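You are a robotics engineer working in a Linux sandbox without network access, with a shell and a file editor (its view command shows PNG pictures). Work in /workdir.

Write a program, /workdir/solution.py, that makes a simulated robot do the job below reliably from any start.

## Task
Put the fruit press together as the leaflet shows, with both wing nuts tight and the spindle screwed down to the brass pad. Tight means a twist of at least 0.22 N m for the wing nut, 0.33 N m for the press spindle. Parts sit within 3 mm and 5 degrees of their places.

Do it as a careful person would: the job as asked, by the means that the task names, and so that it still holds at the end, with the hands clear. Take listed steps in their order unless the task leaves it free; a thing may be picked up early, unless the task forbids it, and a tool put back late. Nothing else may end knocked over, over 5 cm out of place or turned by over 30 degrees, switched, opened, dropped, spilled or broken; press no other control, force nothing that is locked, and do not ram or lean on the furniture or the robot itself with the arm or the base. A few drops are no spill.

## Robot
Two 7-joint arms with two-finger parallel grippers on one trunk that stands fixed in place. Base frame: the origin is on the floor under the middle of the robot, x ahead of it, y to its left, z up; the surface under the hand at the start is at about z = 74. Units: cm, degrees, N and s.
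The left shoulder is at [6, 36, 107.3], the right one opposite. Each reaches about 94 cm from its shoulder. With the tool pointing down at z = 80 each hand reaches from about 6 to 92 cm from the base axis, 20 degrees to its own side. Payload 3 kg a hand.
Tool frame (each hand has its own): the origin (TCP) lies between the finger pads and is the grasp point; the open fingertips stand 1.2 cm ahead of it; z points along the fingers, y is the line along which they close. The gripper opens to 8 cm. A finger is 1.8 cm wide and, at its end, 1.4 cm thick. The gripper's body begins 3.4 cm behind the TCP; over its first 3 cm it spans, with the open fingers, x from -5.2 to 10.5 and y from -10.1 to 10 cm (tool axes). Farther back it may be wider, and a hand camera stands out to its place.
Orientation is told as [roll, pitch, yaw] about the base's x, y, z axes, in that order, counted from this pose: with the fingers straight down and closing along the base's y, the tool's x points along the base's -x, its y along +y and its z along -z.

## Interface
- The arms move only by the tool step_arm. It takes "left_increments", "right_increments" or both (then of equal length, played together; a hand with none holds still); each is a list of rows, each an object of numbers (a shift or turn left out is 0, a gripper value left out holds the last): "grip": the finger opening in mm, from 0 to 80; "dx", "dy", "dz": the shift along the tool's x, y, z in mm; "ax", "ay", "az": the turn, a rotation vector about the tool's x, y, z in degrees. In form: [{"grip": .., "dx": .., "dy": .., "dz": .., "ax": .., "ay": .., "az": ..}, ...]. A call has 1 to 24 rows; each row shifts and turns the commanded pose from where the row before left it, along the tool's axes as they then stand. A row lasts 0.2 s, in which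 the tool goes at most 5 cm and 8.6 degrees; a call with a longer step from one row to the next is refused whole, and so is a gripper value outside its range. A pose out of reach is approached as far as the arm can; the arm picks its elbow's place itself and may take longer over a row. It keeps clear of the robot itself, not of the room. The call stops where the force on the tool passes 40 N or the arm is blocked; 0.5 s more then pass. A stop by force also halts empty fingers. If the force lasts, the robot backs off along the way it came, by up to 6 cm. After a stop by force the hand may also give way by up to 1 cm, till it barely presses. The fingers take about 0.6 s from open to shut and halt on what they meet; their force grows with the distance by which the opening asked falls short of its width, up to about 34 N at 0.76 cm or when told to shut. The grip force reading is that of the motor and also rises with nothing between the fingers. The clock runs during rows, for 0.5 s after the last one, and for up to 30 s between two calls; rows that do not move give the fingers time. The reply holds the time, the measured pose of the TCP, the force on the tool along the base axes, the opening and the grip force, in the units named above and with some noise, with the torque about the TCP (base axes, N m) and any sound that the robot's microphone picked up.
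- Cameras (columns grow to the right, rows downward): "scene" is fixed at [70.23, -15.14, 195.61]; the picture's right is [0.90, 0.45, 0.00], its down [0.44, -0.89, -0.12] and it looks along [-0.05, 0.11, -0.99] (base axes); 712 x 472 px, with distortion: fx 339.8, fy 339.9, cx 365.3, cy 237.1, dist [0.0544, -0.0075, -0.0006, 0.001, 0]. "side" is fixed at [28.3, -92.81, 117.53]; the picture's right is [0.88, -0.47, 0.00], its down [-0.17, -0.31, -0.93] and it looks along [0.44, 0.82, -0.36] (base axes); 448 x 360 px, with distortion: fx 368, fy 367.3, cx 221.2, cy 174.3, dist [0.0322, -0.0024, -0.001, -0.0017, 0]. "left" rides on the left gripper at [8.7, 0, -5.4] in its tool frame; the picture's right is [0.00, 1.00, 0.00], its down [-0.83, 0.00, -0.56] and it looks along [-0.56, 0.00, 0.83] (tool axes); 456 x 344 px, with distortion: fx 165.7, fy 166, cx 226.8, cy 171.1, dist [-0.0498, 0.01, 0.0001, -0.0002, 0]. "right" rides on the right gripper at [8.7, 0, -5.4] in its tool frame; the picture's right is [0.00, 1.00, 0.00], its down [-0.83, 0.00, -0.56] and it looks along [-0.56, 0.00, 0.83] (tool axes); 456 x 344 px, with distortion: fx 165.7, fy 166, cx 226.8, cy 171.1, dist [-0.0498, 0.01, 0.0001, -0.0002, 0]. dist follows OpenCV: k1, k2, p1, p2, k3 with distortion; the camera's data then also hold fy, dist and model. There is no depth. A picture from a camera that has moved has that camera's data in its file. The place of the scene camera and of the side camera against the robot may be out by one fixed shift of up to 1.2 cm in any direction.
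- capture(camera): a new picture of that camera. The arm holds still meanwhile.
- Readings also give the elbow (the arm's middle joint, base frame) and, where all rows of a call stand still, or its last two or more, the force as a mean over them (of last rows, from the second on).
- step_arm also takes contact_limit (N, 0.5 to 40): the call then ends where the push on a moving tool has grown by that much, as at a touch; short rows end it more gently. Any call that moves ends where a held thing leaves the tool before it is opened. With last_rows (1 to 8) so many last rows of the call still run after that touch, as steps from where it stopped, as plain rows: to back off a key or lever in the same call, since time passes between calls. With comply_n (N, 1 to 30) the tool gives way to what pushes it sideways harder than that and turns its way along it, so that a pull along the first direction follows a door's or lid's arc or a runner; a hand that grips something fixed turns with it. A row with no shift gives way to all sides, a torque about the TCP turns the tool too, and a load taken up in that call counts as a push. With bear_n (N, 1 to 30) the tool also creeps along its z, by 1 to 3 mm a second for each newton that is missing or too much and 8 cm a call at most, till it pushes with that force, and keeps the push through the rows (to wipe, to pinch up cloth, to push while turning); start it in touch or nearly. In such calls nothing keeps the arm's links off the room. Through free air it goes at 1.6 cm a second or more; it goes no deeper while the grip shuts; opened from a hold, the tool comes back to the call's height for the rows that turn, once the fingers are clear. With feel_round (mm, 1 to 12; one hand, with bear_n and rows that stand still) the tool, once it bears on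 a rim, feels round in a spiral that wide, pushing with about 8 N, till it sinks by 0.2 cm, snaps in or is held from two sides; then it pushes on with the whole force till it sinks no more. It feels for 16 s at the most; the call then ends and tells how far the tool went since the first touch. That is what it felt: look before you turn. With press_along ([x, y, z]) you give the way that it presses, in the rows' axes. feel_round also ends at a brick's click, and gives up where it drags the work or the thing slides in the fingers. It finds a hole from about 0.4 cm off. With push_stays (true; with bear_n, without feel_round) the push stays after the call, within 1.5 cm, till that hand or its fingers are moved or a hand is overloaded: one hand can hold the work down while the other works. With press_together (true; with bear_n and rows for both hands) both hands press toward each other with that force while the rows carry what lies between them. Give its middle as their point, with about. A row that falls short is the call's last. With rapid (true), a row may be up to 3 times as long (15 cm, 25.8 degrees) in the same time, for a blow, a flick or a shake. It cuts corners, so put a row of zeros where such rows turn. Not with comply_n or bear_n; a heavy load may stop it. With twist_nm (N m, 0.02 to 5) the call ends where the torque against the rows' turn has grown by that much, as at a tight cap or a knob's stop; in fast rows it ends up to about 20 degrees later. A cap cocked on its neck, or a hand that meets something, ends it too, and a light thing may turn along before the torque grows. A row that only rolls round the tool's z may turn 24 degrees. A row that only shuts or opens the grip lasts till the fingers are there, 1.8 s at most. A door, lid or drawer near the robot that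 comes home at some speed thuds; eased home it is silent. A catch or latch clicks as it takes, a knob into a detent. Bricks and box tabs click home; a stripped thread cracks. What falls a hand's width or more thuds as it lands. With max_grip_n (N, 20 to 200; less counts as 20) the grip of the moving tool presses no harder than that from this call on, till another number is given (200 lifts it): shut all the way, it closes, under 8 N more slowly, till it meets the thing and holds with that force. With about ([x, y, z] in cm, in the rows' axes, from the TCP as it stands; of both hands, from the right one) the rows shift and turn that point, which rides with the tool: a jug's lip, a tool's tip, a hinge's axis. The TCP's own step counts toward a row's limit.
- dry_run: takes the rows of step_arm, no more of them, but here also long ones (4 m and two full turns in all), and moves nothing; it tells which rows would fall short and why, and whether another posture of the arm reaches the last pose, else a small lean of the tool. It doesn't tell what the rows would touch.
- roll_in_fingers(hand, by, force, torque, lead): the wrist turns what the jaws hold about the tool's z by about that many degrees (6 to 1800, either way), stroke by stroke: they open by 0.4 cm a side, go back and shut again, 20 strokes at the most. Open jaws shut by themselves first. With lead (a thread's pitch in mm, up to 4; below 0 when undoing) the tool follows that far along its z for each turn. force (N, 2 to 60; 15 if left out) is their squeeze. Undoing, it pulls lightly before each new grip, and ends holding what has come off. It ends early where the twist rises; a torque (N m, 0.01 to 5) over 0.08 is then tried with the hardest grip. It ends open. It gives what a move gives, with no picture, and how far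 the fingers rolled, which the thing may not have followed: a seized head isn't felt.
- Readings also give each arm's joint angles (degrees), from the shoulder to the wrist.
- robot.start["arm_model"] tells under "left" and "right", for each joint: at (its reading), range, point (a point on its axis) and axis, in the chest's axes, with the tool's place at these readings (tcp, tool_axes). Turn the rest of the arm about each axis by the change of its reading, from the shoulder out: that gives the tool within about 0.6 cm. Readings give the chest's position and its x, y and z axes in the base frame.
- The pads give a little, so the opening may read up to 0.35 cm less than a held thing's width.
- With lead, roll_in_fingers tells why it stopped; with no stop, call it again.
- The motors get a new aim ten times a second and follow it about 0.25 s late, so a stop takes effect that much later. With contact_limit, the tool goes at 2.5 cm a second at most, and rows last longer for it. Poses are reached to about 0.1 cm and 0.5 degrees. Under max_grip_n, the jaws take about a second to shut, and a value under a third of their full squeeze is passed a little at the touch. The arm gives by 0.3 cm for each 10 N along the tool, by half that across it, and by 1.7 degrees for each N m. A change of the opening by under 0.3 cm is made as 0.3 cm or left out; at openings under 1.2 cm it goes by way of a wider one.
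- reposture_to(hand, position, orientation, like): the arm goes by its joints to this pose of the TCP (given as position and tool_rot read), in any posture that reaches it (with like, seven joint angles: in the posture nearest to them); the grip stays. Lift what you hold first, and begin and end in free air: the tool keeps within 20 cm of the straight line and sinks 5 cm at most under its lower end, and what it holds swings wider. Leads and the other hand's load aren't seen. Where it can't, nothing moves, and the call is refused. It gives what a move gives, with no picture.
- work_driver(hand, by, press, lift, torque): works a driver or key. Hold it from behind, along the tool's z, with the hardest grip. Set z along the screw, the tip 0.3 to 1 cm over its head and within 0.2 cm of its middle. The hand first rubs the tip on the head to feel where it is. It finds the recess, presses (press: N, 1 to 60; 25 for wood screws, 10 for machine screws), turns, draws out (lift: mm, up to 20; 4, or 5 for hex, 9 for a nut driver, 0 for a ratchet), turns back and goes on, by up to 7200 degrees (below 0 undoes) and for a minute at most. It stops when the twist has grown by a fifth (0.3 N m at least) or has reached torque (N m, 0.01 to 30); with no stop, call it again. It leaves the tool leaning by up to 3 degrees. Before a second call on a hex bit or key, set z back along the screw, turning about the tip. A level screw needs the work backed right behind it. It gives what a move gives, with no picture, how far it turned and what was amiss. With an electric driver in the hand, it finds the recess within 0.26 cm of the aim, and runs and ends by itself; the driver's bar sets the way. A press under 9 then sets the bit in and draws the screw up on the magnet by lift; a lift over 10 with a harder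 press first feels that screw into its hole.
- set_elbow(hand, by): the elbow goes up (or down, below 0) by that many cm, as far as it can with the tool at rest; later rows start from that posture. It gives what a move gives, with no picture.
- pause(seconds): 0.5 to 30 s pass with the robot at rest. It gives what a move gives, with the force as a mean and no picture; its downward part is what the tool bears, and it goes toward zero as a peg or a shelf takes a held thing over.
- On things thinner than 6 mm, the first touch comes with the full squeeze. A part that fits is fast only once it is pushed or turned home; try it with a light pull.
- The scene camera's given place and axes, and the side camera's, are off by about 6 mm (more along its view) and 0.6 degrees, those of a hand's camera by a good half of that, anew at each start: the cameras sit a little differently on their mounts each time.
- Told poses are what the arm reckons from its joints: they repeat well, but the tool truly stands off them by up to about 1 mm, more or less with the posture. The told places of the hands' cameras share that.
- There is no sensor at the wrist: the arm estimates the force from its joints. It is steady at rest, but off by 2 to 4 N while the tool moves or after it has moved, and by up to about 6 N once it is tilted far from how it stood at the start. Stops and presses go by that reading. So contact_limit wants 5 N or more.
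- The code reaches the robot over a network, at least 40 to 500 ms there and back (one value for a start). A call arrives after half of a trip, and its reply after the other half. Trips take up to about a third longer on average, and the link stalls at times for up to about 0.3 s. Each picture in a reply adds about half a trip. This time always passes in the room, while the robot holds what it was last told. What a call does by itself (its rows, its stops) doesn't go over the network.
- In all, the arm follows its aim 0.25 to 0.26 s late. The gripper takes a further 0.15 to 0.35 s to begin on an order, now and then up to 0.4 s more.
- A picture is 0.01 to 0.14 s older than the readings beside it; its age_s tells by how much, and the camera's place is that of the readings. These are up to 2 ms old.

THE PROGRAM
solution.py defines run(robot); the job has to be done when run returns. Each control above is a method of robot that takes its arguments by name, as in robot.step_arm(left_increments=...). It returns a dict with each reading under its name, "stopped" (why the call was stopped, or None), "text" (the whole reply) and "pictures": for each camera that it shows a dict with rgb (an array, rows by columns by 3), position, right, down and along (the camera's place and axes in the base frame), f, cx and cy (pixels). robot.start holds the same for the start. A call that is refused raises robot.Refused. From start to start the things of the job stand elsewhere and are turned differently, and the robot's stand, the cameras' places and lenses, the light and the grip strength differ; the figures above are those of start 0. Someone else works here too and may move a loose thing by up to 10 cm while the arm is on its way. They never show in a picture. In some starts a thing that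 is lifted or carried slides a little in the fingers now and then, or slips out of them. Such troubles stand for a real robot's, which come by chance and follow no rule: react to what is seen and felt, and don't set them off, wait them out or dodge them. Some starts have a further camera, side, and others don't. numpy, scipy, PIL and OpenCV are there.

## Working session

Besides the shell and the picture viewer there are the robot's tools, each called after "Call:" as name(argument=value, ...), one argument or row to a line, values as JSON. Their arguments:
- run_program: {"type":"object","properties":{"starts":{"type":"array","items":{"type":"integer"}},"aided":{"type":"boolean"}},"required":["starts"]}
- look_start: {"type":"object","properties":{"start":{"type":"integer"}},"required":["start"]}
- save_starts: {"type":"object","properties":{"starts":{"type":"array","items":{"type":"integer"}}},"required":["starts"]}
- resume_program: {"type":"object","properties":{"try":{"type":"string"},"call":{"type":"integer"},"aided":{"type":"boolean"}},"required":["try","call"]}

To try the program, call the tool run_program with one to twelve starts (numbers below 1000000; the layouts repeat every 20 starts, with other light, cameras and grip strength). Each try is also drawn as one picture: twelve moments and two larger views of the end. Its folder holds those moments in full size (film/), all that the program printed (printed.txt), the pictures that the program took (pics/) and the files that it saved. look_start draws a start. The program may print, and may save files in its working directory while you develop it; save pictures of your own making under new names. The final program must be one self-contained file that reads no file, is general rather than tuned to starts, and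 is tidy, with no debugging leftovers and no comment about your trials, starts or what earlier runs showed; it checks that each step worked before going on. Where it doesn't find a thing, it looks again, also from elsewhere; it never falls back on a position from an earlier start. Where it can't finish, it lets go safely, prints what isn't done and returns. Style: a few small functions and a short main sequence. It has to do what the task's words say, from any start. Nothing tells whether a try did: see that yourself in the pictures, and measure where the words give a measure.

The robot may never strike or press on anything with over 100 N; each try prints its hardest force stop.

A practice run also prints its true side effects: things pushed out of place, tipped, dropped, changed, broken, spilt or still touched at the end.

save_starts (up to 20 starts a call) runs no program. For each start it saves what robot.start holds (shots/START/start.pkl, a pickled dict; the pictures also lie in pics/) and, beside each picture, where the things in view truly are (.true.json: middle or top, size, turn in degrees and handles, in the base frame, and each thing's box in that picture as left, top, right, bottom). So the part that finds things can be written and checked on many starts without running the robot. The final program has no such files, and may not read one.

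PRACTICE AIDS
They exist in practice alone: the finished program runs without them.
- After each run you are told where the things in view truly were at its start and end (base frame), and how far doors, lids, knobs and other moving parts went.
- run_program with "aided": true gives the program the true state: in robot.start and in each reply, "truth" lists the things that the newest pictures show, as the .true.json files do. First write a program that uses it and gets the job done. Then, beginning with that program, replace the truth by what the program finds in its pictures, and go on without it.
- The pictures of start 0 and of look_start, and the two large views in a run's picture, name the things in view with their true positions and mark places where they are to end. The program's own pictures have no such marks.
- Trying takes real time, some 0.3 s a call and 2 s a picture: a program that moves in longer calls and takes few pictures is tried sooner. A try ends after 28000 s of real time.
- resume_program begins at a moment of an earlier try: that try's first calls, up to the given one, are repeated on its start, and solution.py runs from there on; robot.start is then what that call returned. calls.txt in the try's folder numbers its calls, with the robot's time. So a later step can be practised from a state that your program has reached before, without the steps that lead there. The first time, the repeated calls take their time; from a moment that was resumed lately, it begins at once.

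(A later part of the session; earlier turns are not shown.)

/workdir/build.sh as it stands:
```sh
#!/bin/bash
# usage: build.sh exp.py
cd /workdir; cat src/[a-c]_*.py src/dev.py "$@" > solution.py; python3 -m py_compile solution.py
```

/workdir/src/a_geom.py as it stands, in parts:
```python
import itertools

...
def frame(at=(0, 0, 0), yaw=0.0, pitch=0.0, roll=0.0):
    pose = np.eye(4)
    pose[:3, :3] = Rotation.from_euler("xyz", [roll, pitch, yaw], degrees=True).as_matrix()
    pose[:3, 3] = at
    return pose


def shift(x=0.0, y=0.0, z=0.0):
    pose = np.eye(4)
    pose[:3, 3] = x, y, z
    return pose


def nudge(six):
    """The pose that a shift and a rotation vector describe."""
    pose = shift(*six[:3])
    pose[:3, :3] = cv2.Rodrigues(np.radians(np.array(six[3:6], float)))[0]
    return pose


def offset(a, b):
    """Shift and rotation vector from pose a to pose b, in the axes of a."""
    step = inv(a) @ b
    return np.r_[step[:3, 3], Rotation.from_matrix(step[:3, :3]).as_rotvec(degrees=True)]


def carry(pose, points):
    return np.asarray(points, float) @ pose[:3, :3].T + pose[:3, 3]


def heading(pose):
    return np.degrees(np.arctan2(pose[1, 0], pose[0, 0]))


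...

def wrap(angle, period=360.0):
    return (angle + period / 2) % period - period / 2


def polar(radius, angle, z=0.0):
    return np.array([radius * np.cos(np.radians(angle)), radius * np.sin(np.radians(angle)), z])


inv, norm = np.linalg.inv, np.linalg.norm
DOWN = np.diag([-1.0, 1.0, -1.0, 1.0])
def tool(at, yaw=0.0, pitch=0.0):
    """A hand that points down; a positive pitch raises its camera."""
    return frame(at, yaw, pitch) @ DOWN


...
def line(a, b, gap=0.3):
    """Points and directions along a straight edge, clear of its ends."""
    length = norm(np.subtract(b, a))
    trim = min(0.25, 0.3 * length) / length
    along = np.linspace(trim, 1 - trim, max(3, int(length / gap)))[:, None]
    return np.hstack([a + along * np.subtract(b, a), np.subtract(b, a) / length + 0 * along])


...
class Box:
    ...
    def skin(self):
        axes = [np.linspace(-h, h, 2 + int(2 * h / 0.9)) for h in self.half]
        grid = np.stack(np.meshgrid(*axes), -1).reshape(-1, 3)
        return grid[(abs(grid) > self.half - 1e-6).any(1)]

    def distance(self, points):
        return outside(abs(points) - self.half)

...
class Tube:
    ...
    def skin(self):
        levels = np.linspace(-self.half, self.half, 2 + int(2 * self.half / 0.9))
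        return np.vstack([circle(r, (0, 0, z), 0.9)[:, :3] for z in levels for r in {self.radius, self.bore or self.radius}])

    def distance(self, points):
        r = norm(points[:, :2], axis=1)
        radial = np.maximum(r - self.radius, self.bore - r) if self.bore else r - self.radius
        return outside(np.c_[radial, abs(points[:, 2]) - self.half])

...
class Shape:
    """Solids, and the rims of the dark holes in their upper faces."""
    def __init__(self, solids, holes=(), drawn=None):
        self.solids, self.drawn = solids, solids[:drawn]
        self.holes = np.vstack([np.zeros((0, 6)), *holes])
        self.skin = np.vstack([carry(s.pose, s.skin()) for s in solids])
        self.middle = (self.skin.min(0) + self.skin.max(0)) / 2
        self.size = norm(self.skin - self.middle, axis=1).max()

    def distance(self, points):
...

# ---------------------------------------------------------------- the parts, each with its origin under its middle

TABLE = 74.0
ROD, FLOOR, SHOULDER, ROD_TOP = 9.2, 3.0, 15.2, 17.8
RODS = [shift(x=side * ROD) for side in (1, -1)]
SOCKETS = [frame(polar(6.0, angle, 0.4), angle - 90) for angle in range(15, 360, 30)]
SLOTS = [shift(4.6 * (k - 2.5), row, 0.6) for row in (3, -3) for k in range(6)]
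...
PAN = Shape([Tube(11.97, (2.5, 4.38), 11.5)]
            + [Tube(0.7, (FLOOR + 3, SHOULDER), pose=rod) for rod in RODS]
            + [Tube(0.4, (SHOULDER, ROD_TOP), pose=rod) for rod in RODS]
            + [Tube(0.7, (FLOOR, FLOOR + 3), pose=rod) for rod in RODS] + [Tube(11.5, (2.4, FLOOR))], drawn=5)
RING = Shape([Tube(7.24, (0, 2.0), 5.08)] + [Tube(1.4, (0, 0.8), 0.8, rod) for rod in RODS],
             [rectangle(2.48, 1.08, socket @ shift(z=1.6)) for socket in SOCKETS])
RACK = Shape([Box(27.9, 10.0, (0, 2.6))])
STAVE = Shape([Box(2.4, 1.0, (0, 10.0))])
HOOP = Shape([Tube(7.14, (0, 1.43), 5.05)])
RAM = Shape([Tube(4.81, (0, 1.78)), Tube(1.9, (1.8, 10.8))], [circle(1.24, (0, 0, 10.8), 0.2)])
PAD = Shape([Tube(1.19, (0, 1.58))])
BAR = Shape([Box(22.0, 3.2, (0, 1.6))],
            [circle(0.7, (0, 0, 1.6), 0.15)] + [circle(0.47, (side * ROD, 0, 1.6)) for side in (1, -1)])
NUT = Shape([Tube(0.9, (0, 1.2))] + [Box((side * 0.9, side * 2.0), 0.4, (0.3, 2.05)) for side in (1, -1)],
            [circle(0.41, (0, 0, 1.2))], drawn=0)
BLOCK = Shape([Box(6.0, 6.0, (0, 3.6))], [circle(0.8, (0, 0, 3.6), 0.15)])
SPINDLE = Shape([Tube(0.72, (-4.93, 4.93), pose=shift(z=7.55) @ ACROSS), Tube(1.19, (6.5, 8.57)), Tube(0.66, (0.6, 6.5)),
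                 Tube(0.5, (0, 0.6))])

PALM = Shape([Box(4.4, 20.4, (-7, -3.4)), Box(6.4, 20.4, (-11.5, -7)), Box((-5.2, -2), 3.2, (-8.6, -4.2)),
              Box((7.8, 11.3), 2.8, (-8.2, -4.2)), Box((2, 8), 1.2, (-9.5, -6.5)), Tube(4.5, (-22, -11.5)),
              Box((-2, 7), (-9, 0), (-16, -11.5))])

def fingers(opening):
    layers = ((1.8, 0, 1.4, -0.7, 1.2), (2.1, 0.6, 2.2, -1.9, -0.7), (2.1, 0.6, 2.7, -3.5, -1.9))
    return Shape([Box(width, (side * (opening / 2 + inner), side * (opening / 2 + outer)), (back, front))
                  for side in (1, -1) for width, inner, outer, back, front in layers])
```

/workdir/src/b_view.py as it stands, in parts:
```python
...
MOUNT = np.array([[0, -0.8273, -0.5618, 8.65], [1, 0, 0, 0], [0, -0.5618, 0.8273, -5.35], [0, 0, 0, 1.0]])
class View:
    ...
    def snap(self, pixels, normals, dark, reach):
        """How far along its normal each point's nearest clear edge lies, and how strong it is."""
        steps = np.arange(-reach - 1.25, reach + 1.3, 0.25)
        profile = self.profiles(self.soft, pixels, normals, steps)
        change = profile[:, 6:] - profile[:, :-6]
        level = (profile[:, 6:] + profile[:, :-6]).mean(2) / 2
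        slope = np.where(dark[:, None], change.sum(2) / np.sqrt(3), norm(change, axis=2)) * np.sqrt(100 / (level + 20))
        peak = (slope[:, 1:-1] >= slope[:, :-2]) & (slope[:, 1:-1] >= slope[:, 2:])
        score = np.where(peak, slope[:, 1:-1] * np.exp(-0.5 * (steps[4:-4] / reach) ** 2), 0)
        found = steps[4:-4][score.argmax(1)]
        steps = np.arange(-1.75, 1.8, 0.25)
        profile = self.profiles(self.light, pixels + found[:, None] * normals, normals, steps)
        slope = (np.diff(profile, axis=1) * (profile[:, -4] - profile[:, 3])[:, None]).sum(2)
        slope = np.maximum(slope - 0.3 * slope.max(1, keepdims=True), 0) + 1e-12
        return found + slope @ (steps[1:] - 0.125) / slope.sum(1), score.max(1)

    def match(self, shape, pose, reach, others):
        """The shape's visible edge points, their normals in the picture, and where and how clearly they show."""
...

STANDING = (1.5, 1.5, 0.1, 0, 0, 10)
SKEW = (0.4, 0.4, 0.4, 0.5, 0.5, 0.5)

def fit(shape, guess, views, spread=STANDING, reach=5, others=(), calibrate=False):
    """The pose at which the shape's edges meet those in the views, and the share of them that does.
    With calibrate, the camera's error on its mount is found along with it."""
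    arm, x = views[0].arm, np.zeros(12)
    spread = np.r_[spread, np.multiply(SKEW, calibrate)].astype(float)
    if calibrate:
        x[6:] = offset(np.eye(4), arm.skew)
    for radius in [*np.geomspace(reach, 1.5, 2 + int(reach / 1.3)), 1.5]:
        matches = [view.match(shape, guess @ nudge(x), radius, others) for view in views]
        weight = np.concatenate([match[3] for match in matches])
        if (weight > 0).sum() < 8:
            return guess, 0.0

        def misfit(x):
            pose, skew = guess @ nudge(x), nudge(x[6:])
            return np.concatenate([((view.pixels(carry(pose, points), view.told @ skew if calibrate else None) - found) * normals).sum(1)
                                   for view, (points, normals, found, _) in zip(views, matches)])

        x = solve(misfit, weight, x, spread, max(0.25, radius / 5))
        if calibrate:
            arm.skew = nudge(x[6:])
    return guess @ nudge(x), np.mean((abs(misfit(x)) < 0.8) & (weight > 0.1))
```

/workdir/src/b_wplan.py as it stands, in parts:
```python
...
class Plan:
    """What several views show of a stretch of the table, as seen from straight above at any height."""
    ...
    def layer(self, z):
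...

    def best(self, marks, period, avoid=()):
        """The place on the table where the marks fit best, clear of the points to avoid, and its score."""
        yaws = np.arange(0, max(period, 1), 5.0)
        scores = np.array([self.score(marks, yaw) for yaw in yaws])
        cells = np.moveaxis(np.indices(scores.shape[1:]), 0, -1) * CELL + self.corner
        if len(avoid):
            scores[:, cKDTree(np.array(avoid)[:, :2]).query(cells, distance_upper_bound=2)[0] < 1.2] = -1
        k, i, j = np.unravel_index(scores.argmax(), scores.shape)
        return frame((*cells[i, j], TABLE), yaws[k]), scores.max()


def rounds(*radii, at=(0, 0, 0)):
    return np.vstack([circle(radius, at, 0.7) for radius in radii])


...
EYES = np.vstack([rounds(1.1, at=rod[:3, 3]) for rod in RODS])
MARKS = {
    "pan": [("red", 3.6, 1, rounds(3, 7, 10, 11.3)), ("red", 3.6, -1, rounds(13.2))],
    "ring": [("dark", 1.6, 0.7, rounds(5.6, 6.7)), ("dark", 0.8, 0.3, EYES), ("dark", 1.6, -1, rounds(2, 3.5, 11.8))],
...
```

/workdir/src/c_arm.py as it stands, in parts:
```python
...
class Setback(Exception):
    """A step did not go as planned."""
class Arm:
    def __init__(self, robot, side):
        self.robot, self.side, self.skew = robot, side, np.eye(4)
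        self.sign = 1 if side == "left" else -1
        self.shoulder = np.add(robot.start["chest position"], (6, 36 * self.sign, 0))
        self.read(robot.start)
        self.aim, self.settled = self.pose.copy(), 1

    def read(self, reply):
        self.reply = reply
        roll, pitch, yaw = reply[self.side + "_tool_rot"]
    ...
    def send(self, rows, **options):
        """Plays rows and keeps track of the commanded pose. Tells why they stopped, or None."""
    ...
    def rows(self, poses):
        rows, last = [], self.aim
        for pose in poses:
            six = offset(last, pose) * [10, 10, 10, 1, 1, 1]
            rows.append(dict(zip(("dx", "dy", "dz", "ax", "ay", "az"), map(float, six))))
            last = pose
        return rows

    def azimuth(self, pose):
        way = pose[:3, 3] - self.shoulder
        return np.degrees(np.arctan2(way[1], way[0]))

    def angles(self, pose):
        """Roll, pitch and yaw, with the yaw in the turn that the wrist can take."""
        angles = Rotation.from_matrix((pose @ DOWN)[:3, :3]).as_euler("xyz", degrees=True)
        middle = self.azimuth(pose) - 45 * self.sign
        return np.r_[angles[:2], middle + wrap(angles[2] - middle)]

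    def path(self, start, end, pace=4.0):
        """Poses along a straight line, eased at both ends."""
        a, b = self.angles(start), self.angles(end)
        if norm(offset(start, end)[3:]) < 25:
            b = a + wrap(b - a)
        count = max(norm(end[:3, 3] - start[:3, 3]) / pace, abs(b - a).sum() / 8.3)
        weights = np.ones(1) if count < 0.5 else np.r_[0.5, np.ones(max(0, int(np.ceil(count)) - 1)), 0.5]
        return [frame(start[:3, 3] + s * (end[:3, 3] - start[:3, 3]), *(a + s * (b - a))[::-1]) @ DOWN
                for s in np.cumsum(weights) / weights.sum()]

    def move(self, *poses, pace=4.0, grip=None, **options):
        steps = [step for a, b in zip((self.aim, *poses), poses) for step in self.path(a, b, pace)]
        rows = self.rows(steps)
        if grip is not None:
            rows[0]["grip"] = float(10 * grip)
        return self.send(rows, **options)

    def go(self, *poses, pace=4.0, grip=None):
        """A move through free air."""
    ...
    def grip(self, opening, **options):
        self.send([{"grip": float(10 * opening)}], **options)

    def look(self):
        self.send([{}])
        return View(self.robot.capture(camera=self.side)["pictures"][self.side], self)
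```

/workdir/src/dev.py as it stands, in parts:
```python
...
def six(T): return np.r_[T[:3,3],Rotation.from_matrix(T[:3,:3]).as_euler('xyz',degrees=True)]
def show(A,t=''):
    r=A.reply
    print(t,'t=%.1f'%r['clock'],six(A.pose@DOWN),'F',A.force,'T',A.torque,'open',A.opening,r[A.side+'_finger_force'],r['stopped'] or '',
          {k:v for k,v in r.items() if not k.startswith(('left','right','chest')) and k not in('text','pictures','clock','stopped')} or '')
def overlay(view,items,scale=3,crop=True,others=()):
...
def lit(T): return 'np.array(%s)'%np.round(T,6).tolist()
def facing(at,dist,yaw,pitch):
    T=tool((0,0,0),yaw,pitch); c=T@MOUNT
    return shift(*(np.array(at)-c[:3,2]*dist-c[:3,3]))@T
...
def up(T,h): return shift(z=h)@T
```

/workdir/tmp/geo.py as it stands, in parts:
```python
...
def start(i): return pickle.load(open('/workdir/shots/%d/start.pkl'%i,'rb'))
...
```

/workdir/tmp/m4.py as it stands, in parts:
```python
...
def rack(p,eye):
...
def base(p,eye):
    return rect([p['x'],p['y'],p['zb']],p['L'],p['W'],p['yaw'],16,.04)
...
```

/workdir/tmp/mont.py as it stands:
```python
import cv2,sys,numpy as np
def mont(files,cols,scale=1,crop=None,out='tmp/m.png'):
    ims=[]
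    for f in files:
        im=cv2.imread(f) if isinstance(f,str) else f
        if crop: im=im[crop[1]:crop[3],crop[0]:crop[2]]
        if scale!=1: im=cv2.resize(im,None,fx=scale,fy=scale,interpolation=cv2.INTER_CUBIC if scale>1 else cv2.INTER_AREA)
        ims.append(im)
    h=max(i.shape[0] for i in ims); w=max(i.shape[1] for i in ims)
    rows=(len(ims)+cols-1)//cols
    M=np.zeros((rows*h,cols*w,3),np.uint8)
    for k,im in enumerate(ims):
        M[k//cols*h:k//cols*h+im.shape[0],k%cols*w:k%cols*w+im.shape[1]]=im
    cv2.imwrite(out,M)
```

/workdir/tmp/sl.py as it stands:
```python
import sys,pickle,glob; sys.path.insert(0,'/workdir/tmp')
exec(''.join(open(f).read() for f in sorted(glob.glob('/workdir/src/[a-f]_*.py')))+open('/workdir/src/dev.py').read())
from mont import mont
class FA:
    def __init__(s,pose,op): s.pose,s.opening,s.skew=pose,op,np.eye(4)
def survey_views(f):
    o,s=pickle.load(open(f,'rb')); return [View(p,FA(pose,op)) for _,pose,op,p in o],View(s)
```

View /workdir/tmp/a.png

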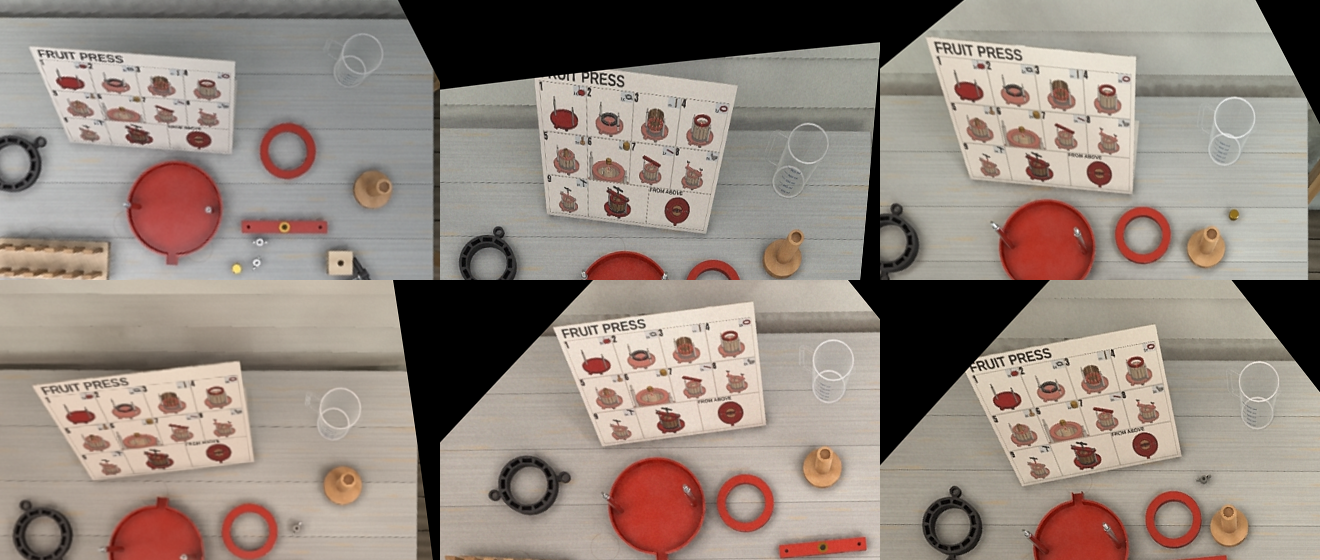

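```bash
cd /workdir && python3 - <<'E'
s=open('src/a_geom.py').read()
s=s.replace('''
PALM = Shape(''','''LYING = frame((7.52, 0, 0.59), pitch=-84.8)
LEAFLET = Shape([Box((0, 1), 42, (0, 30.6), frame(pitch=28)), Box((0, 16), 42, (0, 0.5))])
BASKET = Shape([Box(2.4, 1.0, (0, 10.0), socket) for socket in SOCKETS])
RACKED = Shape(RACK.solids + [Box(2.4, 1.0, (0, 10.0), slot) for slot in SLOTS])

PALM = Shape(''')
s=s.replace('''def offset(a, b):''','''def up(pose, height):
    return shift(z=height) @ pose


def offset(a, b):''')
s=s.replace('''def wrap(angle''','''def level(pose):
    return frame(pose[:3, 3], heading(pose))


def apart(a, b):
    return norm(a[:3, 3] - b[:3, 3])


def wrap(angle''')
s=s.replace('''        self.middle = (self.skin.min(0) + self.skin.max(0)) / 2
        self.size = norm(self.skin - self.middle, axis=1).max()
''','')
s=s.replace('''def fingers(opening):''','''@functools.lru_cache
def fingers(opening):''').replace('import itertools','import functools\nimport itertools')
open('src/a_geom.py','w').write(s)
s=open('src/b_view.py').read()
s=s.replace('level = (profile','bright = (profile').replace('(level + 20)','(bright + 20)')
open('src/b_view.py','w').write(s)
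s=open('src/b_wplan.py').read()
s=s.replace('''    def best(self, marks, period, avoid=()):''','''    def best(self, marks, yaws, avoid=()):''').replace('''        yaws = np.arange(0, max(period, 1), 5.0)
''','')
s=s.replace('''MARKS = {
''','''FIGURES = [(2.7, 3.2, 0), (2.7, -11.8, 0)]
MARKS = {
    "leaflet": [("red", 5, 0.45, rounds(0.7, 1.6, at=at)) for at in FIGURES] + [("red", 5, 0.1, rounds(1, at=(2.7, 15, 0)))]
    + [("red", 5, -0.5, rounds(4.5, at=at)) for at in FIGURES] + [("bare", 5, -0.3, line((2.7, -19, 0), (2.7, 19, 0)))],
''')
open('src/b_wplan.py','w').write(s)
s=open('src/dev.py').read()
s=s[:s.index('def facing')]
open('src/dev.py','w').write(s)
s=open('src/c_arm.py').read()
s=s.replace('''    def path(self''','''    def stretch(self, pose):
        """How far the wrist has to be from the shoulder, less what the arm can span."""
        way = carry(inv(pose), self.shoulder) + (0, 0, 20.7)
        return np.hypot(norm(way[:2]) - 8.8, way[2]) - 71.9

    def twist(self, pose):
        """How far the wrist is turned from the middle of its range."""
        return wrap(self.angles(pose)[2] - self.azimuth(pose) + 45 * self.sign)

    def within_reach(self, pose):
        while self.stretch(pose) > -2.5 and norm(pose[:2, 3] - self.shoulder[:2]) > 30:
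            pose = shift(*polar(-0.5, self.azimuth(pose))) @ pose
        return pose

    def reaches(self, poses):
        """Asks the robot whether the hand could pass through these poses."""
        steps = [step for a, b in zip((self.aim, *poses), poses) for step in self.path(a, b)[::-12][::-1]]
        try:
            reply = self.robot.dry_run(**{self.side + "_increments": self.rows(steps[-24:])})
        except self.robot.Refused:
            return True
        return not any("would fall short" in key for key in reply)

    def path(self''')
open('src/c_arm.py','w').write(s)
E
cat > src/d_bench.py <<'E'


# ---------------------------------------------------------------- the bench and what is on it

class Thing:
    def __init__(self, name, shape, period=0, rest=np.eye(4)):
        self.name, self.shape, self.period, self.rest = name, shape, period, rest
        self.marks, self.base, self.local = MARKS.get(name), None, None

    @property
    def pose(self):
        return self.base.pose @ self.local if self.base else self.local

    def put(self, pose, base=None):
        self.base, self.local = base, inv(base.pose) @ pose if base else pose


def gaps(bodies, obstacles, limit=1.5):
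    """The gaps under the limit between any of the bodies and any of the obstacles."""
    found = [limit]
    for (a, a_pose), (b, b_pose) in itertools.product(bodies, obstacles):
        gap = limit
        for shape, points in ((a, carry(inv(a_pose) @ b_pose, b.skin)), (b, carry(inv(b_pose) @ a_pose, a.skin))):
            near = points[((points > shape.low - limit) & (points < shape.high + limit)).all(1)]
            if not len(near):
                break
            gap = min(gap, shape.distance(near).min())
        found.append(gap)
    return np.array(found)


class Bench:
    def __init__(self, robot):
        self.left, self.right = Arm(robot, "left"), Arm(robot, "right")
        self.pan, self.ring, self.rack = Thing("pan", PAN), Thing("ring", RING, 180), Thing("rack", RACK, 180)
        self.hoop, self.ram, self.pad = Thing("hoop", HOOP), Thing("ram", RAM), Thing("pad", PAD)
        self.bar, self.block = Thing("bar", BAR, 180), Thing("block", BLOCK, 90)
        self.spindle, self.leaflet = Thing("spindle", SPINDLE, 360, LYING), Thing("leaflet", LEAFLET, 360)
        self.nuts = [Thing("nut", NUT, 180) for _ in RODS]
        self.staves = [Thing("stave", STAVE) for _ in SLOTS]
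        self.things = [self.pan, self.ring, self.rack, self.hoop, self.bar, self.ram, self.pad, self.spindle, self.block,
                       self.leaflet, *self.nuts, *self.staves]

    def others(self, *but):
        return [(thing.shape, thing.pose) for thing in self.things if thing.local is not None and thing not in but]

    def near(self, pose, *but):
        return [(shape, place) for shape, place in self.others(*but) if apart(place, pose) < 24 and shape is not LEAFLET]

    # -------- moving about

    def headroom(self, arm, poses, margin):
        """How far these poses have to be raised for the hand and its load to pass over everything."""
        tops = np.full((160, 240), TABLE, np.float32)

        def cells(points):
            return tuple(np.clip(points[:, :2] + (0, 120), 0, (159, 239)).astype(int).T)

        for shape, pose in self.others(arm.load):
            points = carry(pose, shape.skin)
            np.maximum.at(tops, cells(points), points[:, 2])
        tops = cv2.dilate(tops, np.ones((5, 5)))
        body = [PALM.skin, fingers(arm.opening).skin] + ([carry(arm.held, arm.load.shape.skin)] if arm.load else [])
        points = np.vstack([carry(pose, np.vstack(body)) for pose in poses])
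        return max(0.0, (tops[cells(points)] + margin - points[:, 2]).max())

    def route(self, arm, start, end):
        height = max(start[2, 3], end[2, 3])
        ends = [up(pose, height - pose[2, 3]) for pose in (start, end)]
        lift = self.headroom(arm, [ends[0], *arm.path(*ends, pace=2.5)], 1.5)
        return [up(pose, lift) for pose in ends]

    def cross(self, arm, end, grip=None):
        """Goes up, and over everything to above a pose."""
        other = self.right if arm is self.left else self.left
        if other.busy:
            self.park(other)
        arm.busy = True
        arm.go(*self.route(arm, arm.aim, end), grip=grip, pace=3 if arm.load else 4.5)

    def travel(self, arm, end, grip=None):
        self.cross(arm, end, grip)
        if apart(arm.aim, end) > 0.2:
            arm.go(end, pace=2.5)

    def park(self, arm):
        home = tool((34, 46 * arm.sign, TABLE + 31))
        arm.busy = False
        arm.go(*self.route(arm, arm.aim, home), home)

    def view(self, arm, at, distance, yaw, pitch):
        """Takes a picture of a point; the yaw counts from the way that the arm reaches out."""
        pose = tool(at, arm.azimuth(shift(*at)) + yaw, pitch)
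        camera = pose @ MOUNT
        pose = arm.within_reach(shift(*(at - camera[:3, 3] - distance * camera[:3, 2])) @ pose)
        self.travel(arm, arm.within_reach(up(pose, self.headroom(arm, [pose], 2.0))))
        return arm.look()

    # -------- finding things

    def overview(self, arm, spots):
        views = []
        for x, y, pitch in spots:
            self.travel(arm, arm.within_reach(tool((x, y, TABLE + 31), 0, pitch)), grip=8)
            views.append(arm.look())
        return views

    def spot(self, thing, plan, avoid=()):
        """Sets a thing's place from a plan, clear of the other things. Tells whether it was found."""
        covered = [carry(pose, shape.skin) for shape, pose in self.others(thing, *self.riders(thing))]
        if thing in self.nuts and self.leaflet.local is not None:
            covered.append(carry(self.leaflet.pose, np.mgrid[-1:40, -28:28, :1].reshape(3, -1).T))
        pose, score = plan.best(thing.marks, np.arange(0, thing.period or 1, 5.0), np.vstack([np.zeros((0, 3)), *covered, *avoid]))
        print("spot", thing.name, six(pose), round(score, 2))  # dev
        if score > 0.5:
            thing.put(pose @ thing.rest)
        return score > 0.5

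    def riders(self, thing):
        return [other for other in self.things if other.base and (other.base is thing or other.base.base is thing)]

    def turn_pan(self, views):
        """Finds the way that the rods stand, which the pan's colour does not show."""
        def clearness(pose):
            return np.concatenate([view.match(POSTS, pose, 2, ())[3] for view in views]).mean()

        self.pan.put(max((frame(self.pan.pose[:3, 3], yaw) for yaw in range(-180, 0, 4)), key=clearness))

    def survey(self):
        views = []
        for wander in (0, 6, -6):
            views += self.overview(self.right, [(x + wander, y + wander, pitch) for x, y, pitch in SURVEY])
            views += self.overview(self.left, [(x + wander, wander - y, pitch) for x, y, pitch in SURVEY])
            plan = Plan(views, (64, 0), (44, 70))
            missing = [thing.name for thing in self.things if thing.marks and not self.spot(thing, plan)]
            if not set(missing) - {"leaflet", "nut"}:
                break
        else:
            raise Setback("not found: " + ", ".join(missing))
        self.turn_pan(views)
        self.pan.put(fit(PAN, self.pan.pose, views, reach=4)[0])
        self.rack.put(fit(RACKED, self.rack.pose, views, reach=4)[0])
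        for stave, slot in zip(self.staves, SLOTS):
            stave.put(self.rack.pose @ slot, self.rack)

    def calibrate(self, arm, thing):
        """Finds how the camera sits on its mount, from views all round a thing."""
        at = carry(thing.pose, (0, 0, 2))
        views = [self.view(arm, at, *spec) for spec in ((19, 0, 30), (15, 70 * arm.sign, 0), (14, 0, -15), (15, -100 * arm.sign, 0))]
        pose, support = fit(thing.shape, thing.pose, views, reach=8, others=self.near(thing.pose, thing), calibrate=True)
        print("calibrate", six(pose), support, offset(np.eye(4), arm.skew))  # dev
        thing.put(pose)


SURVEY = [(52, -44, 20), (72, -42, 12), (70, -12, 12), (52, -12, 20)]
E
python3 - <<'E'
s=open('/workdir/src/a_geom.py').read()
s=s.replace('''        self.skin = np.vstack([carry(s.pose, s.skin()) for s in solids])
''','''        self.skin = np.vstack([carry(s.pose, s.skin()) for s in solids])
        self.low, self.high = self.skin.min(0), self.skin.max(0)
''')
s=s.replace('RING = Shape(','POSTS = Shape(PAN.solids[1:5])\nRING = Shape(')
open('/workdir/src/a_geom.py','w').write(s)
s=open('/workdir/src/c_arm.py').read()
s=s.replace('''        self.aim, self.settled = self.pose.copy(), 1

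    def read''','''        self.aim, self.settled = self.pose.copy(), 1
        self.load, self.held, self.busy = None, None, True

    def read''')
open('/workdir/src/c_arm.py','w').write(s)
E
sed -i 's/\[a-c\]/[a-f]/' build.sh
cat > tmp/sv.py <<'E'
def run(robot):
    B=Bench(robot);out=[]
    ov=B.overview
    def rec(arm,spots):
        V=ov(arm,spots);out.extend(V);return V
    B.overview=rec
    try: B.survey()
    finally:
        cv2.imwrite('sv.png',np.vstack([np.hstack([overlay(v,B.others(),scale=1,crop=False) for v in out[k:k+4]]) for k in (0,4)]))
        pickle.dump(([(v.arm.side,v.hand,8.0,dict(rgb=v.rgb.astype(np.uint8),position=v.told[:3,3],right=v.told[:3,0],down=v.told[:3,1],along=v.told[:3,2],f=v.focal[0],fy=v.focal[1],cx=v.centre[0],cy=v.centre[1],dist=v.dist)) for v in out],robot.start['pictures']['scene']),open('survey.pkl','wb'))
    print(six(B.pan.pose),six(B.rack.pose))
    B.calibrate(B.left,B.ring);B.calibrate(B.right,B.bar)
E
./build.sh tmp/sv.py
```

```text
(no output)
```

Call:
run_program(
  starts=[3,18],
)

```text
start 3: the program ran to its end; ended at 100 s after 57 calls; force stops 0; side effects: none; picture: runs/009_start3/film.png
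truly, at the start (base frame, cm): press pan middle [73.7, 0.0, 82.9], turned -95.0 degrees; socket ring middle [92.2, 35.8, 75.0], turned 134.0 degrees; oak stave middle [57.9, 45.1, 79.6], turned -86.0 degrees; oak stave middle [58.2, 40.5, 79.6], turned -86.0 degrees; oak stave middle [58.5, 35.9, 79.6], turned -86.0 degrees; oak stave middle [58.8, 31.3, 79.6], turned -86.0 degrees; oak stave middle [59.1, 26.7, 79.6], turned -86.0 degrees; oak stave middle [59.4, 22.1, 79.6], turned -86.0 degrees; oak stave middle [63.9, 45.5, 79.6], turned -86.0 degrees; oak stave middle [64.2, 40.9, 79.6], turned -86.0 degrees; oak stave middle [64.5, 36.3, 79.6], turned -86.0 degrees; oak stave middle [64.8, 31.7, 79.6], turned -86.0 degrees; oak stave middle [65.1, 27.1, 79.6], turned -86.0 degrees; oak stave middle [65.4, 22.5, 79.6], turned -86.0 degrees; top hoop middle [86.8, -22.5, 74.7], turned -90.0 degrees; beech ram middle [85.3, -45.5, 79.4], turned -165.0 degrees
truly, at the end (base frame, cm): press pan middle [73.7, 0.0, 82.9], turned -95.0 degrees; socket ring middle [92.2, 35.8, 75.0], turned 134.0 degrees; oak stave middle [57.9, 45.1, 79.6], turned -86.0 degrees; oak stave middle [58.2, 40.5, 79.6], turned -86.0 degrees; oak stave middle [58.5, 35.9, 79.6], turned -86.0 degrees; oak stave middle [58.8, 31.3, 79.6], turned -86.0 degrees; oak stave middle [59.1, 26.7, 79.6], turned -86.0 degrees; oak stave middle [59.4, 22.1, 79.6], turned -86.0 degrees; oak stave middle [63.9, 45.5, 79.6], turned -86.0 degrees; oak stave middle [64.2, 40.9, 79.6], turned -86.0 degrees; oak stave middle [64.5, 36.3, 79.6], turned -86.0 degrees; oak stave middle [64.8, 31.7, 79.6], turned -86.0 degrees; oak stave middle [65.1, 27.1, 79.6], turned -86.0 degrees; oak stave middle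 [65.4, 22.5, 79.6], turned -86.0 degrees; top hoop middle [86.8, -22.5, 74.7], turned -90.0 degrees; beech ram middle [85.3, -45.5, 79.4], turned -165.0 degrees
spot pan [75.33  0.   74.    0.    0.    0.  ] 0.89
spot ring [ 92.33  35.67  74.     0.     0.   135.  ] 0.93
spot rack [62.   33.67 74.    0.    0.   95.  ] 0.94
spot hoop [ 86.33 -22.    74.     0.     0.     0.  ] 0.94
spot bar [ 69.67 -26.33  74.     0.     0.    90.  ] 0.9
spot ram [ 85. -45.  74.   0.   0.   0.] 0.9
spot pad [ 61.67 -30.33  74.     0.     0.     0.  ] 0.92
spot spindle [  73.    -51.67   74.      0.      0.   -165.  ] 0.96
spot block [ 60.33 -40.67  74.     0.     0.     0.  ] 0.91
spot leaflet [ 66. -22.  74.   0.   0.   0.] 0.62
spot nut [56.33  7.   74.    0.    0.   75.  ] 0.8
spot nut [ 63.67 -19.67  74.     0.     0.    90.  ] 0.73
[ 75.24  -0.04  73.99   0.     0.   -97.23] [62.21 33.81 73.45  0.    0.   94.02]
calibrate [ 92.28  35.83  74.19   0.     0.   133.95] 0.9531866892272983 [-0.11 -0.12 -0.64  0.24  0.2   0.09]
calibrate [ 69.49 -26.31  73.94   0.     0.    90.12] 0.996938775510204 [ 0.1  -0.27  0.65 -0.29  0.02 -0.11]

start 18: the program ran to its end; ended at 104 s after 58 calls; force stops 0; side effects: none; picture: runs/009_start18/film.png
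truly, at the start (base frame, cm): press pan middle [58.0, 2.0, 82.9], turned -3.0 degrees; socket ring middle [71.9, 29.4, 75.0], turned 22.0 degrees; oak stave middle [49.6, 47.8, 79.6], turned -94.0 degrees; oak stave middle [49.2, 43.2, 79.6], turned -94.0 degrees; oak stave middle [48.9, 38.6, 79.6], turned -94.0 degrees; oak stave middle [48.6, 34.0, 79.6], turned -94.0 degrees; oak stave middle [48.2, 29.4, 79.6], turned -94.0 degrees; oak stave middle [47.9, 24.9, 79.6], turned -94.0 degrees; oak stave middle [55.6, 47.4, 79.6], turned -94.0 degrees; oak stave middle [55.2, 42.8, 79.6], turned -94.0 degrees; oak stave middle [54.9, 38.2, 79.6], turned -94.0 degrees; oak stave middle [54.6, 33.6, 79.6], turned -94.0 degrees; oak stave middle [54.2, 29.0, 79.6], turned -94.0 degrees; oak stave middle [53.9, 24.4, 79.6], turned -94.0 degrees; top hoop middle [68.5, -21.3, 74.7], turned -92.0 degrees; beech ram middle [78.7, -38.3, 79.4], turned -102.0 degrees
truly, at the end (base frame, cm): press pan middle [58.0, 2.0, 82.9], turned -3.0 degrees; socket ring middle [71.9, 29.4, 75.0], turned 22.0 degrees; oak stave middle [49.6, 47.8, 79.6], turned -94.0 degrees; oak stave middle [49.2, 43.2, 79.6], turned -94.0 degrees; oak stave middle [48.9, 38.6, 79.6], turned -94.0 degrees; oak stave middle [48.6, 34.0, 79.6], turned -94.0 degrees; oak stave middle [48.2, 29.4, 79.6], turned -94.0 degrees; oak stave middle [47.9, 24.9, 79.6], turned -94.0 degrees; oak stave middle [55.6, 47.4, 79.6], turned -94.0 degrees; oak stave middle [55.2, 42.8, 79.6], turned -94.0 degrees; oak stave middle [54.9, 38.2, 79.6], turned -94.0 degrees; oak stave middle [54.6, 33.6, 79.6], turned -94.0 degrees; oak stave middle [54.2, 29.0, 79.6], turned -94.0 degrees; oak stave middle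 [53.9, 24.4, 79.6], turned -94.0 degrees; top hoop middle [68.5, -21.3, 74.7], turned -92.0 degrees; beech ram middle [78.7, -38.3, 79.4], turned -102.0 degrees
spot pan [58.    3.33 74.    0.    0.    0.  ] 0.95
spot ring [72.   29.33 74.    0.    0.   25.  ] 0.94
spot rack [52.   35.33 74.    0.    0.   85.  ] 0.97
spot hoop [ 68. -21.  74.   0.   0.   0.] 0.98
spot bar [ 56.   -24.33  74.     0.     0.    90.  ] 0.9
spot ram [ 78.33 -38.    74.     0.     0.     0.  ] 0.9
spot pad [ 66.67 -38.33  74.     0.     0.     0.  ] 0.97
spot spindle [ 62.33 -44.33  74.     0.     0.   -65.  ] 0.91
spot block [ 50.33 -40.33  74.     0.     0.     0.  ] 0.94
spot leaflet [ 52.67 -20.    74.     0.     0.     5.  ] 0.54
spot nut [ 46.67 -30.67  74.     0.     0.    35.  ] 0.91
spot nut [ 46.33 -18.67  74.     0.     0.    15.  ] 0.89
[58.16  3.22 73.95  0.    0.   -2.4 ] [51.63 36.11 73.86  0.    0.   86.29]
calibrate [71.99 29.48 74.16  0.    0.   22.23] 0.9547677261613692 [-0.08  0.12 -0.19  0.02  0.02  0.36]
calibrate [ 55.74 -24.49  73.92   0.     0.    92.29] 0.9762886597938144 [-0.09 -0.03  0.22  0.11  0.08 -0.15]
```

```bash
cd /workdir && cat > tmp/d3.py <<'E'
exec(open('tmp/sl.py').read())
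ims=[]
for i in (3,18):
    V,S=survey_views(f'runs/009_start{i}/survey.pkl');P=Plan(V,(70,0),(44,70))
    L=P.layer(5);ims.append((np.dstack([L['bare'],L['wood'],L['red']])*255).astype(np.uint8)[::-1,::-1].copy())
    ims.append(V[2].rgb[:264,:420,::-1].astype(np.uint8))
mont(ims,2,out='tmp/a.png')
E
python3 tmp/d3.py
```

```text
(no output)
```

View /workdir/tmp/a.png

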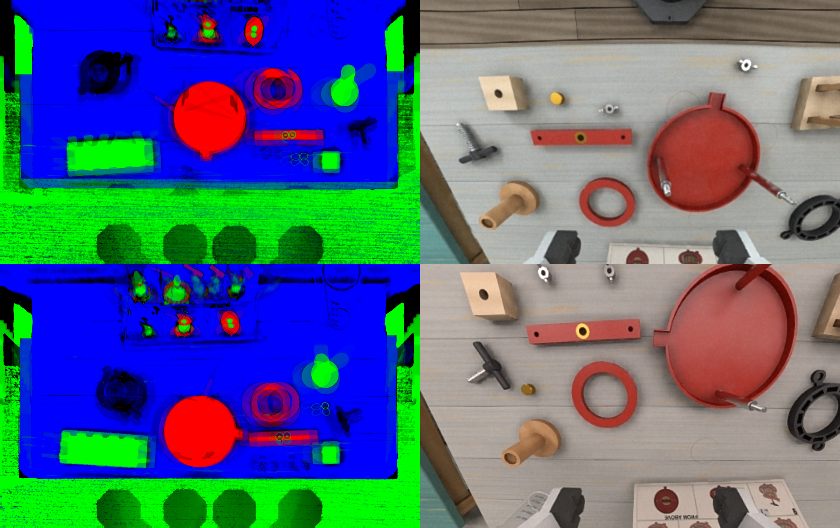

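```bash
cd /workdir && python3 - <<'E'
s=open('src/b_wplan.py').read()
a=s.index('FIGURES =');b=s.index('    "pan":')
s=s[:a]+'''FIGURES = [(2.7, y, 0) for y in (-11.8, 3.4, 15.3)]
MARKS = {
    "leaflet": [("tinted", 5, 0.4, rounds(0.7, 1.6, at=at)) for at in FIGURES] + [("tinted", 5, -0.5, rounds(5, at=at)) for at in FIGURES],
'''+s[b:]
open('src/b_wplan.py','w').write(s)

s=open('src/b_view.py').read()
s=s.replace('STANDING = (1.5, 1.5, 0.1,','STANDING = (1.5, 1.5, 0.04,')
s=s.replace('others=(), calibrate=False):','others=(), calibrate=False, pivot=None):')
s=s.replace('''    With calibrate, the camera's error on its mount is found along with it."""
    arm, x = views[0].arm, np.zeros(12)
''','''    The spread counts in the axes of the pivot. With calibrate, the camera's error on its mount is found as well."""
    arm, x = views[0].arm, np.zeros(12)
    pivot = guess if pivot is None else pivot
    rest = inv(pivot) @ guess
''').replace('guess @ nudge(x)','pivot @ nudge(x) @ rest')
open('src/b_view.py','w').write(s)

s=open('src/a_geom.py').read()
s=s.replace('''# ---------------------------------------------------------------- the parts''','''def joined(parts):
    """One shape from several (shape, pose) pairs."""
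    solids, holes = [], []
    for shape, pose in parts:
        holes.append(np.c_[carry(pose, shape.holes[:, :3]), shape.holes[:, 3:] @ pose[:3, :3].T])
        for solid in map(copy.copy, shape.drawn):
            solid.pose, solid.back = pose @ solid.pose, inv(pose @ solid.pose)
            solids.append(solid)
    return Shape(solids, holes)


# ---------------------------------------------------------------- the parts''').replace('import functools','import copy\nimport functools')
s=s.replace('''BASKET = Shape([Box(2.4, 1.0, (0, 10.0), socket) for socket in SOCKETS])
RACKED = Shape(RACK.solids + [Box(2.4, 1.0, (0, 10.0), slot) for slot in SLOTS])
''','')
open('src/a_geom.py','w').write(s)

s=open('src/d_bench.py').read()
a=s.index('    def survey');b=s.index('    def calibrate')
s=s[:a]+'''    def survey(self):
        views = []
        for wander in (0, 6, -6):
            views += self.overview(self.right, [(x + wander, y + wander, pitch) for x, y, pitch in SURVEY])
            views += self.overview(self.left, [(x + wander, wander - y, pitch) for x, y, pitch in SURVEY[:3]])
            plan = Plan(views, (64, 0), (44, 70))
            missing = [thing.name for thing in self.things[:9] if not self.spot(thing, plan)]
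            if not missing:
                break
        else:
            raise Setback("not found: " + ", ".join(missing))
        self.spot(self.leaflet, Plan(views, self.pan.pose[:2, 3] + (30, 0), (22, 45)))
        for nut in self.nuts:
            self.spot(nut, plan)
        for stave, slot in zip(self.staves, SLOTS):
            stave.base, stave.local = self.rack, slot
        self.turn_pan(views)
        for thing in (self.pan, self.rack):
            thing.put(fit(self.whole(thing), thing.pose, views, reach=4)[0])

    def whole(self, thing, *but):
        """The shape of a thing with all that it carries."""
        parts = [thing] + [rider for rider in self.riders(thing) if rider not in but]
        return joined([(part.shape, inv(thing.pose) @ part.pose) for part in parts]) if len(parts) > 1 else thing.shape

'''+s[b:]
s=s.replace('''        pose, score = plan.best(thing.marks, np.arange(0, thing.period or 1, 5.0), np.vstack([np.zeros((0, 3)), *covered, *avoid]))''',
'''        yaws = range(-40, 41, 5) if thing is self.leaflet else range(0, thing.period or 1, 5)
        pose, score = plan.best(thing.marks, yaws, np.vstack([np.zeros((0, 3)), *covered, *avoid]))''').replace('Thing("leaflet", LEAFLET, 360)','Thing("leaflet", LEAFLET)')
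open('src/d_bench.py','w').write(s)
E
cat > src/e_hands.py <<'E'


# ---------------------------------------------------------------- taking and placing

IN_HAND = (0.4, 0.08, 0.12, 0.5, 3.0, 0.5)


def crowding(bench, arm, hand, opening, but, own):
    """A cost for a hand's pose: how near it comes to other things, and to the ends of its reach."""
    obstacles = [(shape, pose) for shape, pose in bench.others(*but) if apart(pose, hand) < 42]
    palm = np.r_[gaps([(PALM, hand)], obstacles + [own]), min(1.5, carry(hand, PALM.skin)[:, 2].min() - TABLE)]
    tips = np.r_[gaps([(fingers(opening), hand)], obstacles, 1.0), gaps([(fingers(opening), hand)], [own], 0.2) * 5]
    if min(palm.min() - 0.2, tips.min() - 0.1) < 0:
        return np.inf
    return ((1.5 - palm) ** 2).sum() + ((1.0 - tips) ** 2).sum()


def strain(arm, hand, rise):
    stretch, twist = max(arm.stretch(hand), arm.stretch(up(hand, rise))), abs(arm.twist(hand))
    if stretch > -0.6 or twist > 155:
        return np.inf
    return 0.03 * max(0, stretch + 5) ** 2 + 0.001 * twist + 0.02 * max(0, twist - 135)


def choose(bench, arm, thing, grasps, opening, seats, release):
    """The best of the (cost, grasp) pairs and of the seats: clear of other things, and in reach at both ends."""
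    ranked, done = [], itertools.count()
    for cost, grasp in grasps:
        cost += strain(arm, thing.pose @ grasp, 12)
        ranked += [(cost + strain(arm, seat @ grasp, 16), next(done), 0, grasp, seat) for seat in seats]
    ranked = sorted(entry for entry in ranked if entry[0] < np.inf)
    at_source = {}
    while ranked and ranked[0][0] < np.inf:
        cost, number, stage, grasp, seat = heapq.heappop(ranked)
        if stage == 0:
            if id(grasp) not in at_source:
                at_source[id(grasp)] = crowding(bench, arm, thing.pose @ grasp, opening, [thing], (thing.shape, thing.pose))
            heapq.heappush(ranked, (cost + at_source[id(grasp)], number, 1, grasp, seat))
        elif stage == 1:
            cost += crowding(bench, arm, seat @ grasp, release, [thing], (thing.shape, seat))
            heapq.heappush(ranked, (cost, number, 2, grasp, seat))
        elif arm.reaches([up(thing.pose @ grasp, 12), thing.pose @ grasp, up(seat @ grasp, 16), seat @ grasp]):
            print("choose", thing.name, round(cost, 2), six(thing.pose @ grasp @ DOWN), six(seat @ grasp @ DOWN))  # dev
            return grasp, seat
    raise Setback(f"no way to take the {thing.name} to its place")


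def sight(bench, thing, views, reach=5, load=None):
    """Corrects the place of a thing that stands free, with all that it carries. Tells how far off it was."""
    but = [thing, *bench.riders(thing)]
    pose, support = fit(bench.whole(thing), thing.pose, views, (1.5, 1.5, 0.04, 0, 0, 10 * bool(thing.period)), reach,
                        bench.near(thing.pose, *but) + ([load] if load else []))
    print("  sight", thing.name, offset(thing.pose, pose), round(support, 2))  # dev
    if support < 0.5:
        snapshot(views[0], [(bench.whole(thing), pose)], "lost")  # dev
        raise Setback(f"the {thing.name} is not where it was")
    moved = apart(pose, thing.pose)
    thing.put(pose, thing.base)
    return moved


def take(bench, arm, thing, grasp, opening, width):
    """Looks twice on the way down, shuts the fingers on the thing and lifts it a little."""
    stand = thing.base or thing
    bench.cross(arm, up(thing.pose @ grasp, 9), grip=opening)
    for height in (9, 3):
        arm.go(up(thing.pose @ grasp, height), pace=2.5)
        if sight(bench, stand, [arm.look()], reach=7) > 2:
            raise Setback(f"the {thing.name} has been moved")
    arm.go(up(thing.pose @ grasp, 1.8), pace=1.5)
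    if arm.move(thing.pose @ grasp, pace=1, contact_limit=12):
        raise Setback(f"the fingers met something at the {thing.name}")
    arm.grip(0)
    show(arm, "  shut")  # dev
    if abs(arm.opening - width) > 0.3:
        raise Setback(f"the fingers missed the {thing.name}")
    held = inv(arm.pose) @ thing.pose
    arm.load, arm.held, thing.base, thing.local = thing, shift(y=(inv(grasp) - held)[1, 3]) @ held, None, None
    arm.go(up(arm.aim, 2.5), pace=1)


def in_hand(bench, arm, view):
    """Corrects how the load lies in the fingers."""
    pose, support = fit(arm.load.shape, view.hand @ arm.held, [view], IN_HAND, 5, bench.near(view.hand), pivot=view.hand)
    print("  held", offset(view.hand, pose @ inv(arm.held)), round(support, 2))  # dev
    if support < 0.5:
        snapshot(view, [(arm.load.shape, pose)], "slid")  # dev
        raise Setback(f"the {arm.load.name} does not lie in the fingers as it did")
    arm.held = inv(view.hand) @ pose
    return arm.load.shape, pose


def line_up(bench, arm, base, seat, height):
    """Brings the load to that height over its seat on the base, by what the camera shows of both."""
    for _ in range(4):
        arm.go(up(base.pose @ seat, height) @ inv(arm.held), pace=2)
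        view = arm.look()
        load = in_hand(bench, arm, view)
        sight(bench, base, [view], 4, load)
        snapshot(view, [load, (bench.whole(base), base.pose)], "up")  # dev
        miss = offset(up(base.pose @ seat, height), load[1])
        print("  miss", miss)  # dev
        if norm(miss[:2]) < 0.15 and norm(miss[3:]) < 1:
            break


def insert(bench, arm, base, seat, entries):
    """Lowers the load to its seat, past the heights at which it meets its counterpart."""
    bench.cross(arm, up(base.pose @ seat, entries[0] + 0.5) @ inv(arm.held))
    view = arm.look()
    sight(bench, base, [view], 6, in_hand(bench, arm, view))
    for entry, next_entry in zip(entries, [*entries[1:], -1.0]):
        for aside in ASIDE:
            line_up(bench, arm, base, seat, entry + 0.4)
            goal = shift(*aside) @ base.pose @ seat
            arm.go(up(goal, entry + 0.3) @ inv(arm.held))
            if not arm.move(up(goal, entry - 0.5) @ inv(arm.held), pace=0.3, contact_limit=8):
                arm.move(up(goal, next_entry + 0.5) @ inv(arm.held), pace=0.4, contact_limit=10)
            left = (arm.pose @ arm.held - goal)[2, 3]
            show(arm, "  lowered, %.2f left" % left)  # dev
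            if left < max(0.25, next_entry + 0.7):
                break
        else:
            raise Setback(f"the {arm.load.name} does not go in")


def release(bench, arm, base, seat, opening):
    thing = arm.load
    arm.grip(opening)
    arm.load, thing.base, thing.local = None, base, seat
    arm.go(up(arm.aim, 4), pace=1.5)
    view = arm.look()
    pose, support = fit(thing.shape, thing.pose, [view], (0.3, 0.3, 0.3, 3, 3, 3), 4, bench.near(thing.pose, thing))
    print("  stands", offset(thing.pose, pose), round(support, 2))  # dev
    snapshot(view, [(thing.shape, pose)], "stands")  # dev


ASIDE = [(0, 0), (0, 0)] + [polar(radius, angle)[:2] for radius in (0.12, 0.22) for angle in (0, 180, 90, 270)]


def transfer(bench, arm, thing, grasps, width, base, seats, entries, play=1.6):
    grasp, seat = choose(bench, arm, thing, grasps, width + play, [base.pose @ seat for seat in seats], width + min(play, 1.2))
    seat = inv(base.pose) @ seat
    take(bench, arm, thing, grasp, width + play, width)
    insert(bench, arm, base, seat, entries)
    release(bench, arm, base, seat, width + min(play, 1.2))


def turns(pose, step):
    return [pose @ frame(yaw=yaw) for yaw in range(0, 360, step)]


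def wall_grasps(radius, z):
    return [(0.015 * abs(pitch), frame(yaw=angle) @ tool((0, radius, z + 0.006 * abs(pitch)), yaw, pitch))
            for angle in range(0, 360, 15) for yaw in (0, 180) for pitch in (0, 15, 28, -15)]


def top_grasps(z, step, pitches=(0, 15, -15, 28)):
    return [(0.015 * abs(pitch), tool((0, 0, z), yaw, pitch)) for yaw in range(0, 360, step) for pitch in pitches]
E
sed -i 's/^import functools/import functools\nimport heapq/' src/a_geom.py
sed -i 's/Thing("pan", PAN)/Thing("pan", PAN, 180)/; s/yaws = range(-40, 41, 5) if thing is self.leaflet else/yaws = range(-40, 41, 5) if thing is self.leaflet else [0] if thing is self.pan else/' src/d_bench.py
cat >> src/dev.py <<'E'
SHOT=itertools.count()
def snapshot(view,items,tag):
    n=next(SHOT);cv2.imwrite('s%03d_%s.jpg'%(n,tag),overlay(view,items,scale=2,crop=False));print('    [s%03d]'%n)
def dump(B):
    st=dict(things=[(B.things.index(t.base) if t.base else None,None if t.local is None else t.local.tolist()) for t in B.things],
            arms=[(a.skew.tolist(),B.things.index(a.load) if a.load else None,None if a.held is None else a.held.tolist(),a.busy) for a in (B.left,B.right)])
    t=max(B.left.reply['clock'],B.right.reply['clock']);open('state_%05.0f.txt'%(t*10),'w').write('STATE='+repr(st)+'\n');print('=== state at',t)
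def restore(B):
    for t,(b,l) in zip(B.things,STATE['things']): t.base,t.local=None if b is None else B.things[b],None if l is None else np.array(l)
    for a,(s,l,h,b) in zip((B.left,B.right),STATE['arms']): a.skew,a.load,a.held,a.busy=np.array(s),None if l is None else B.things[l],None if h is None else np.array(h),b
E
cat > tmp/m6.py <<'E'
def run(robot):
    B=Bench(robot);L,R=B.left,B.right
    B.survey();B.calibrate(R,B.bar);B.calibrate(L,B.ring)
    L.send([{}]);dump(B)
    transfer(B,L,B.ring,wall_grasps(6.15,1.5),2.2,B.pan,turns(shift(z=FLOOR),180),[ROD_TOP-FLOOR,SHOULDER-FLOOR],2.2)
    L.send([{}]);dump(B)
    for stave,socket in zip(sorted(B.staves,key=lambda s:s.pose[1,3]),SOCKETS):
        transfer(B,L,stave,top_grasps(9.6,180),1.0,B.ring,turns(socket,180),[1.6])
    L.send([{}]);dump(B)
E
./build.sh tmp/m6.py
```

```text
(no output)
```

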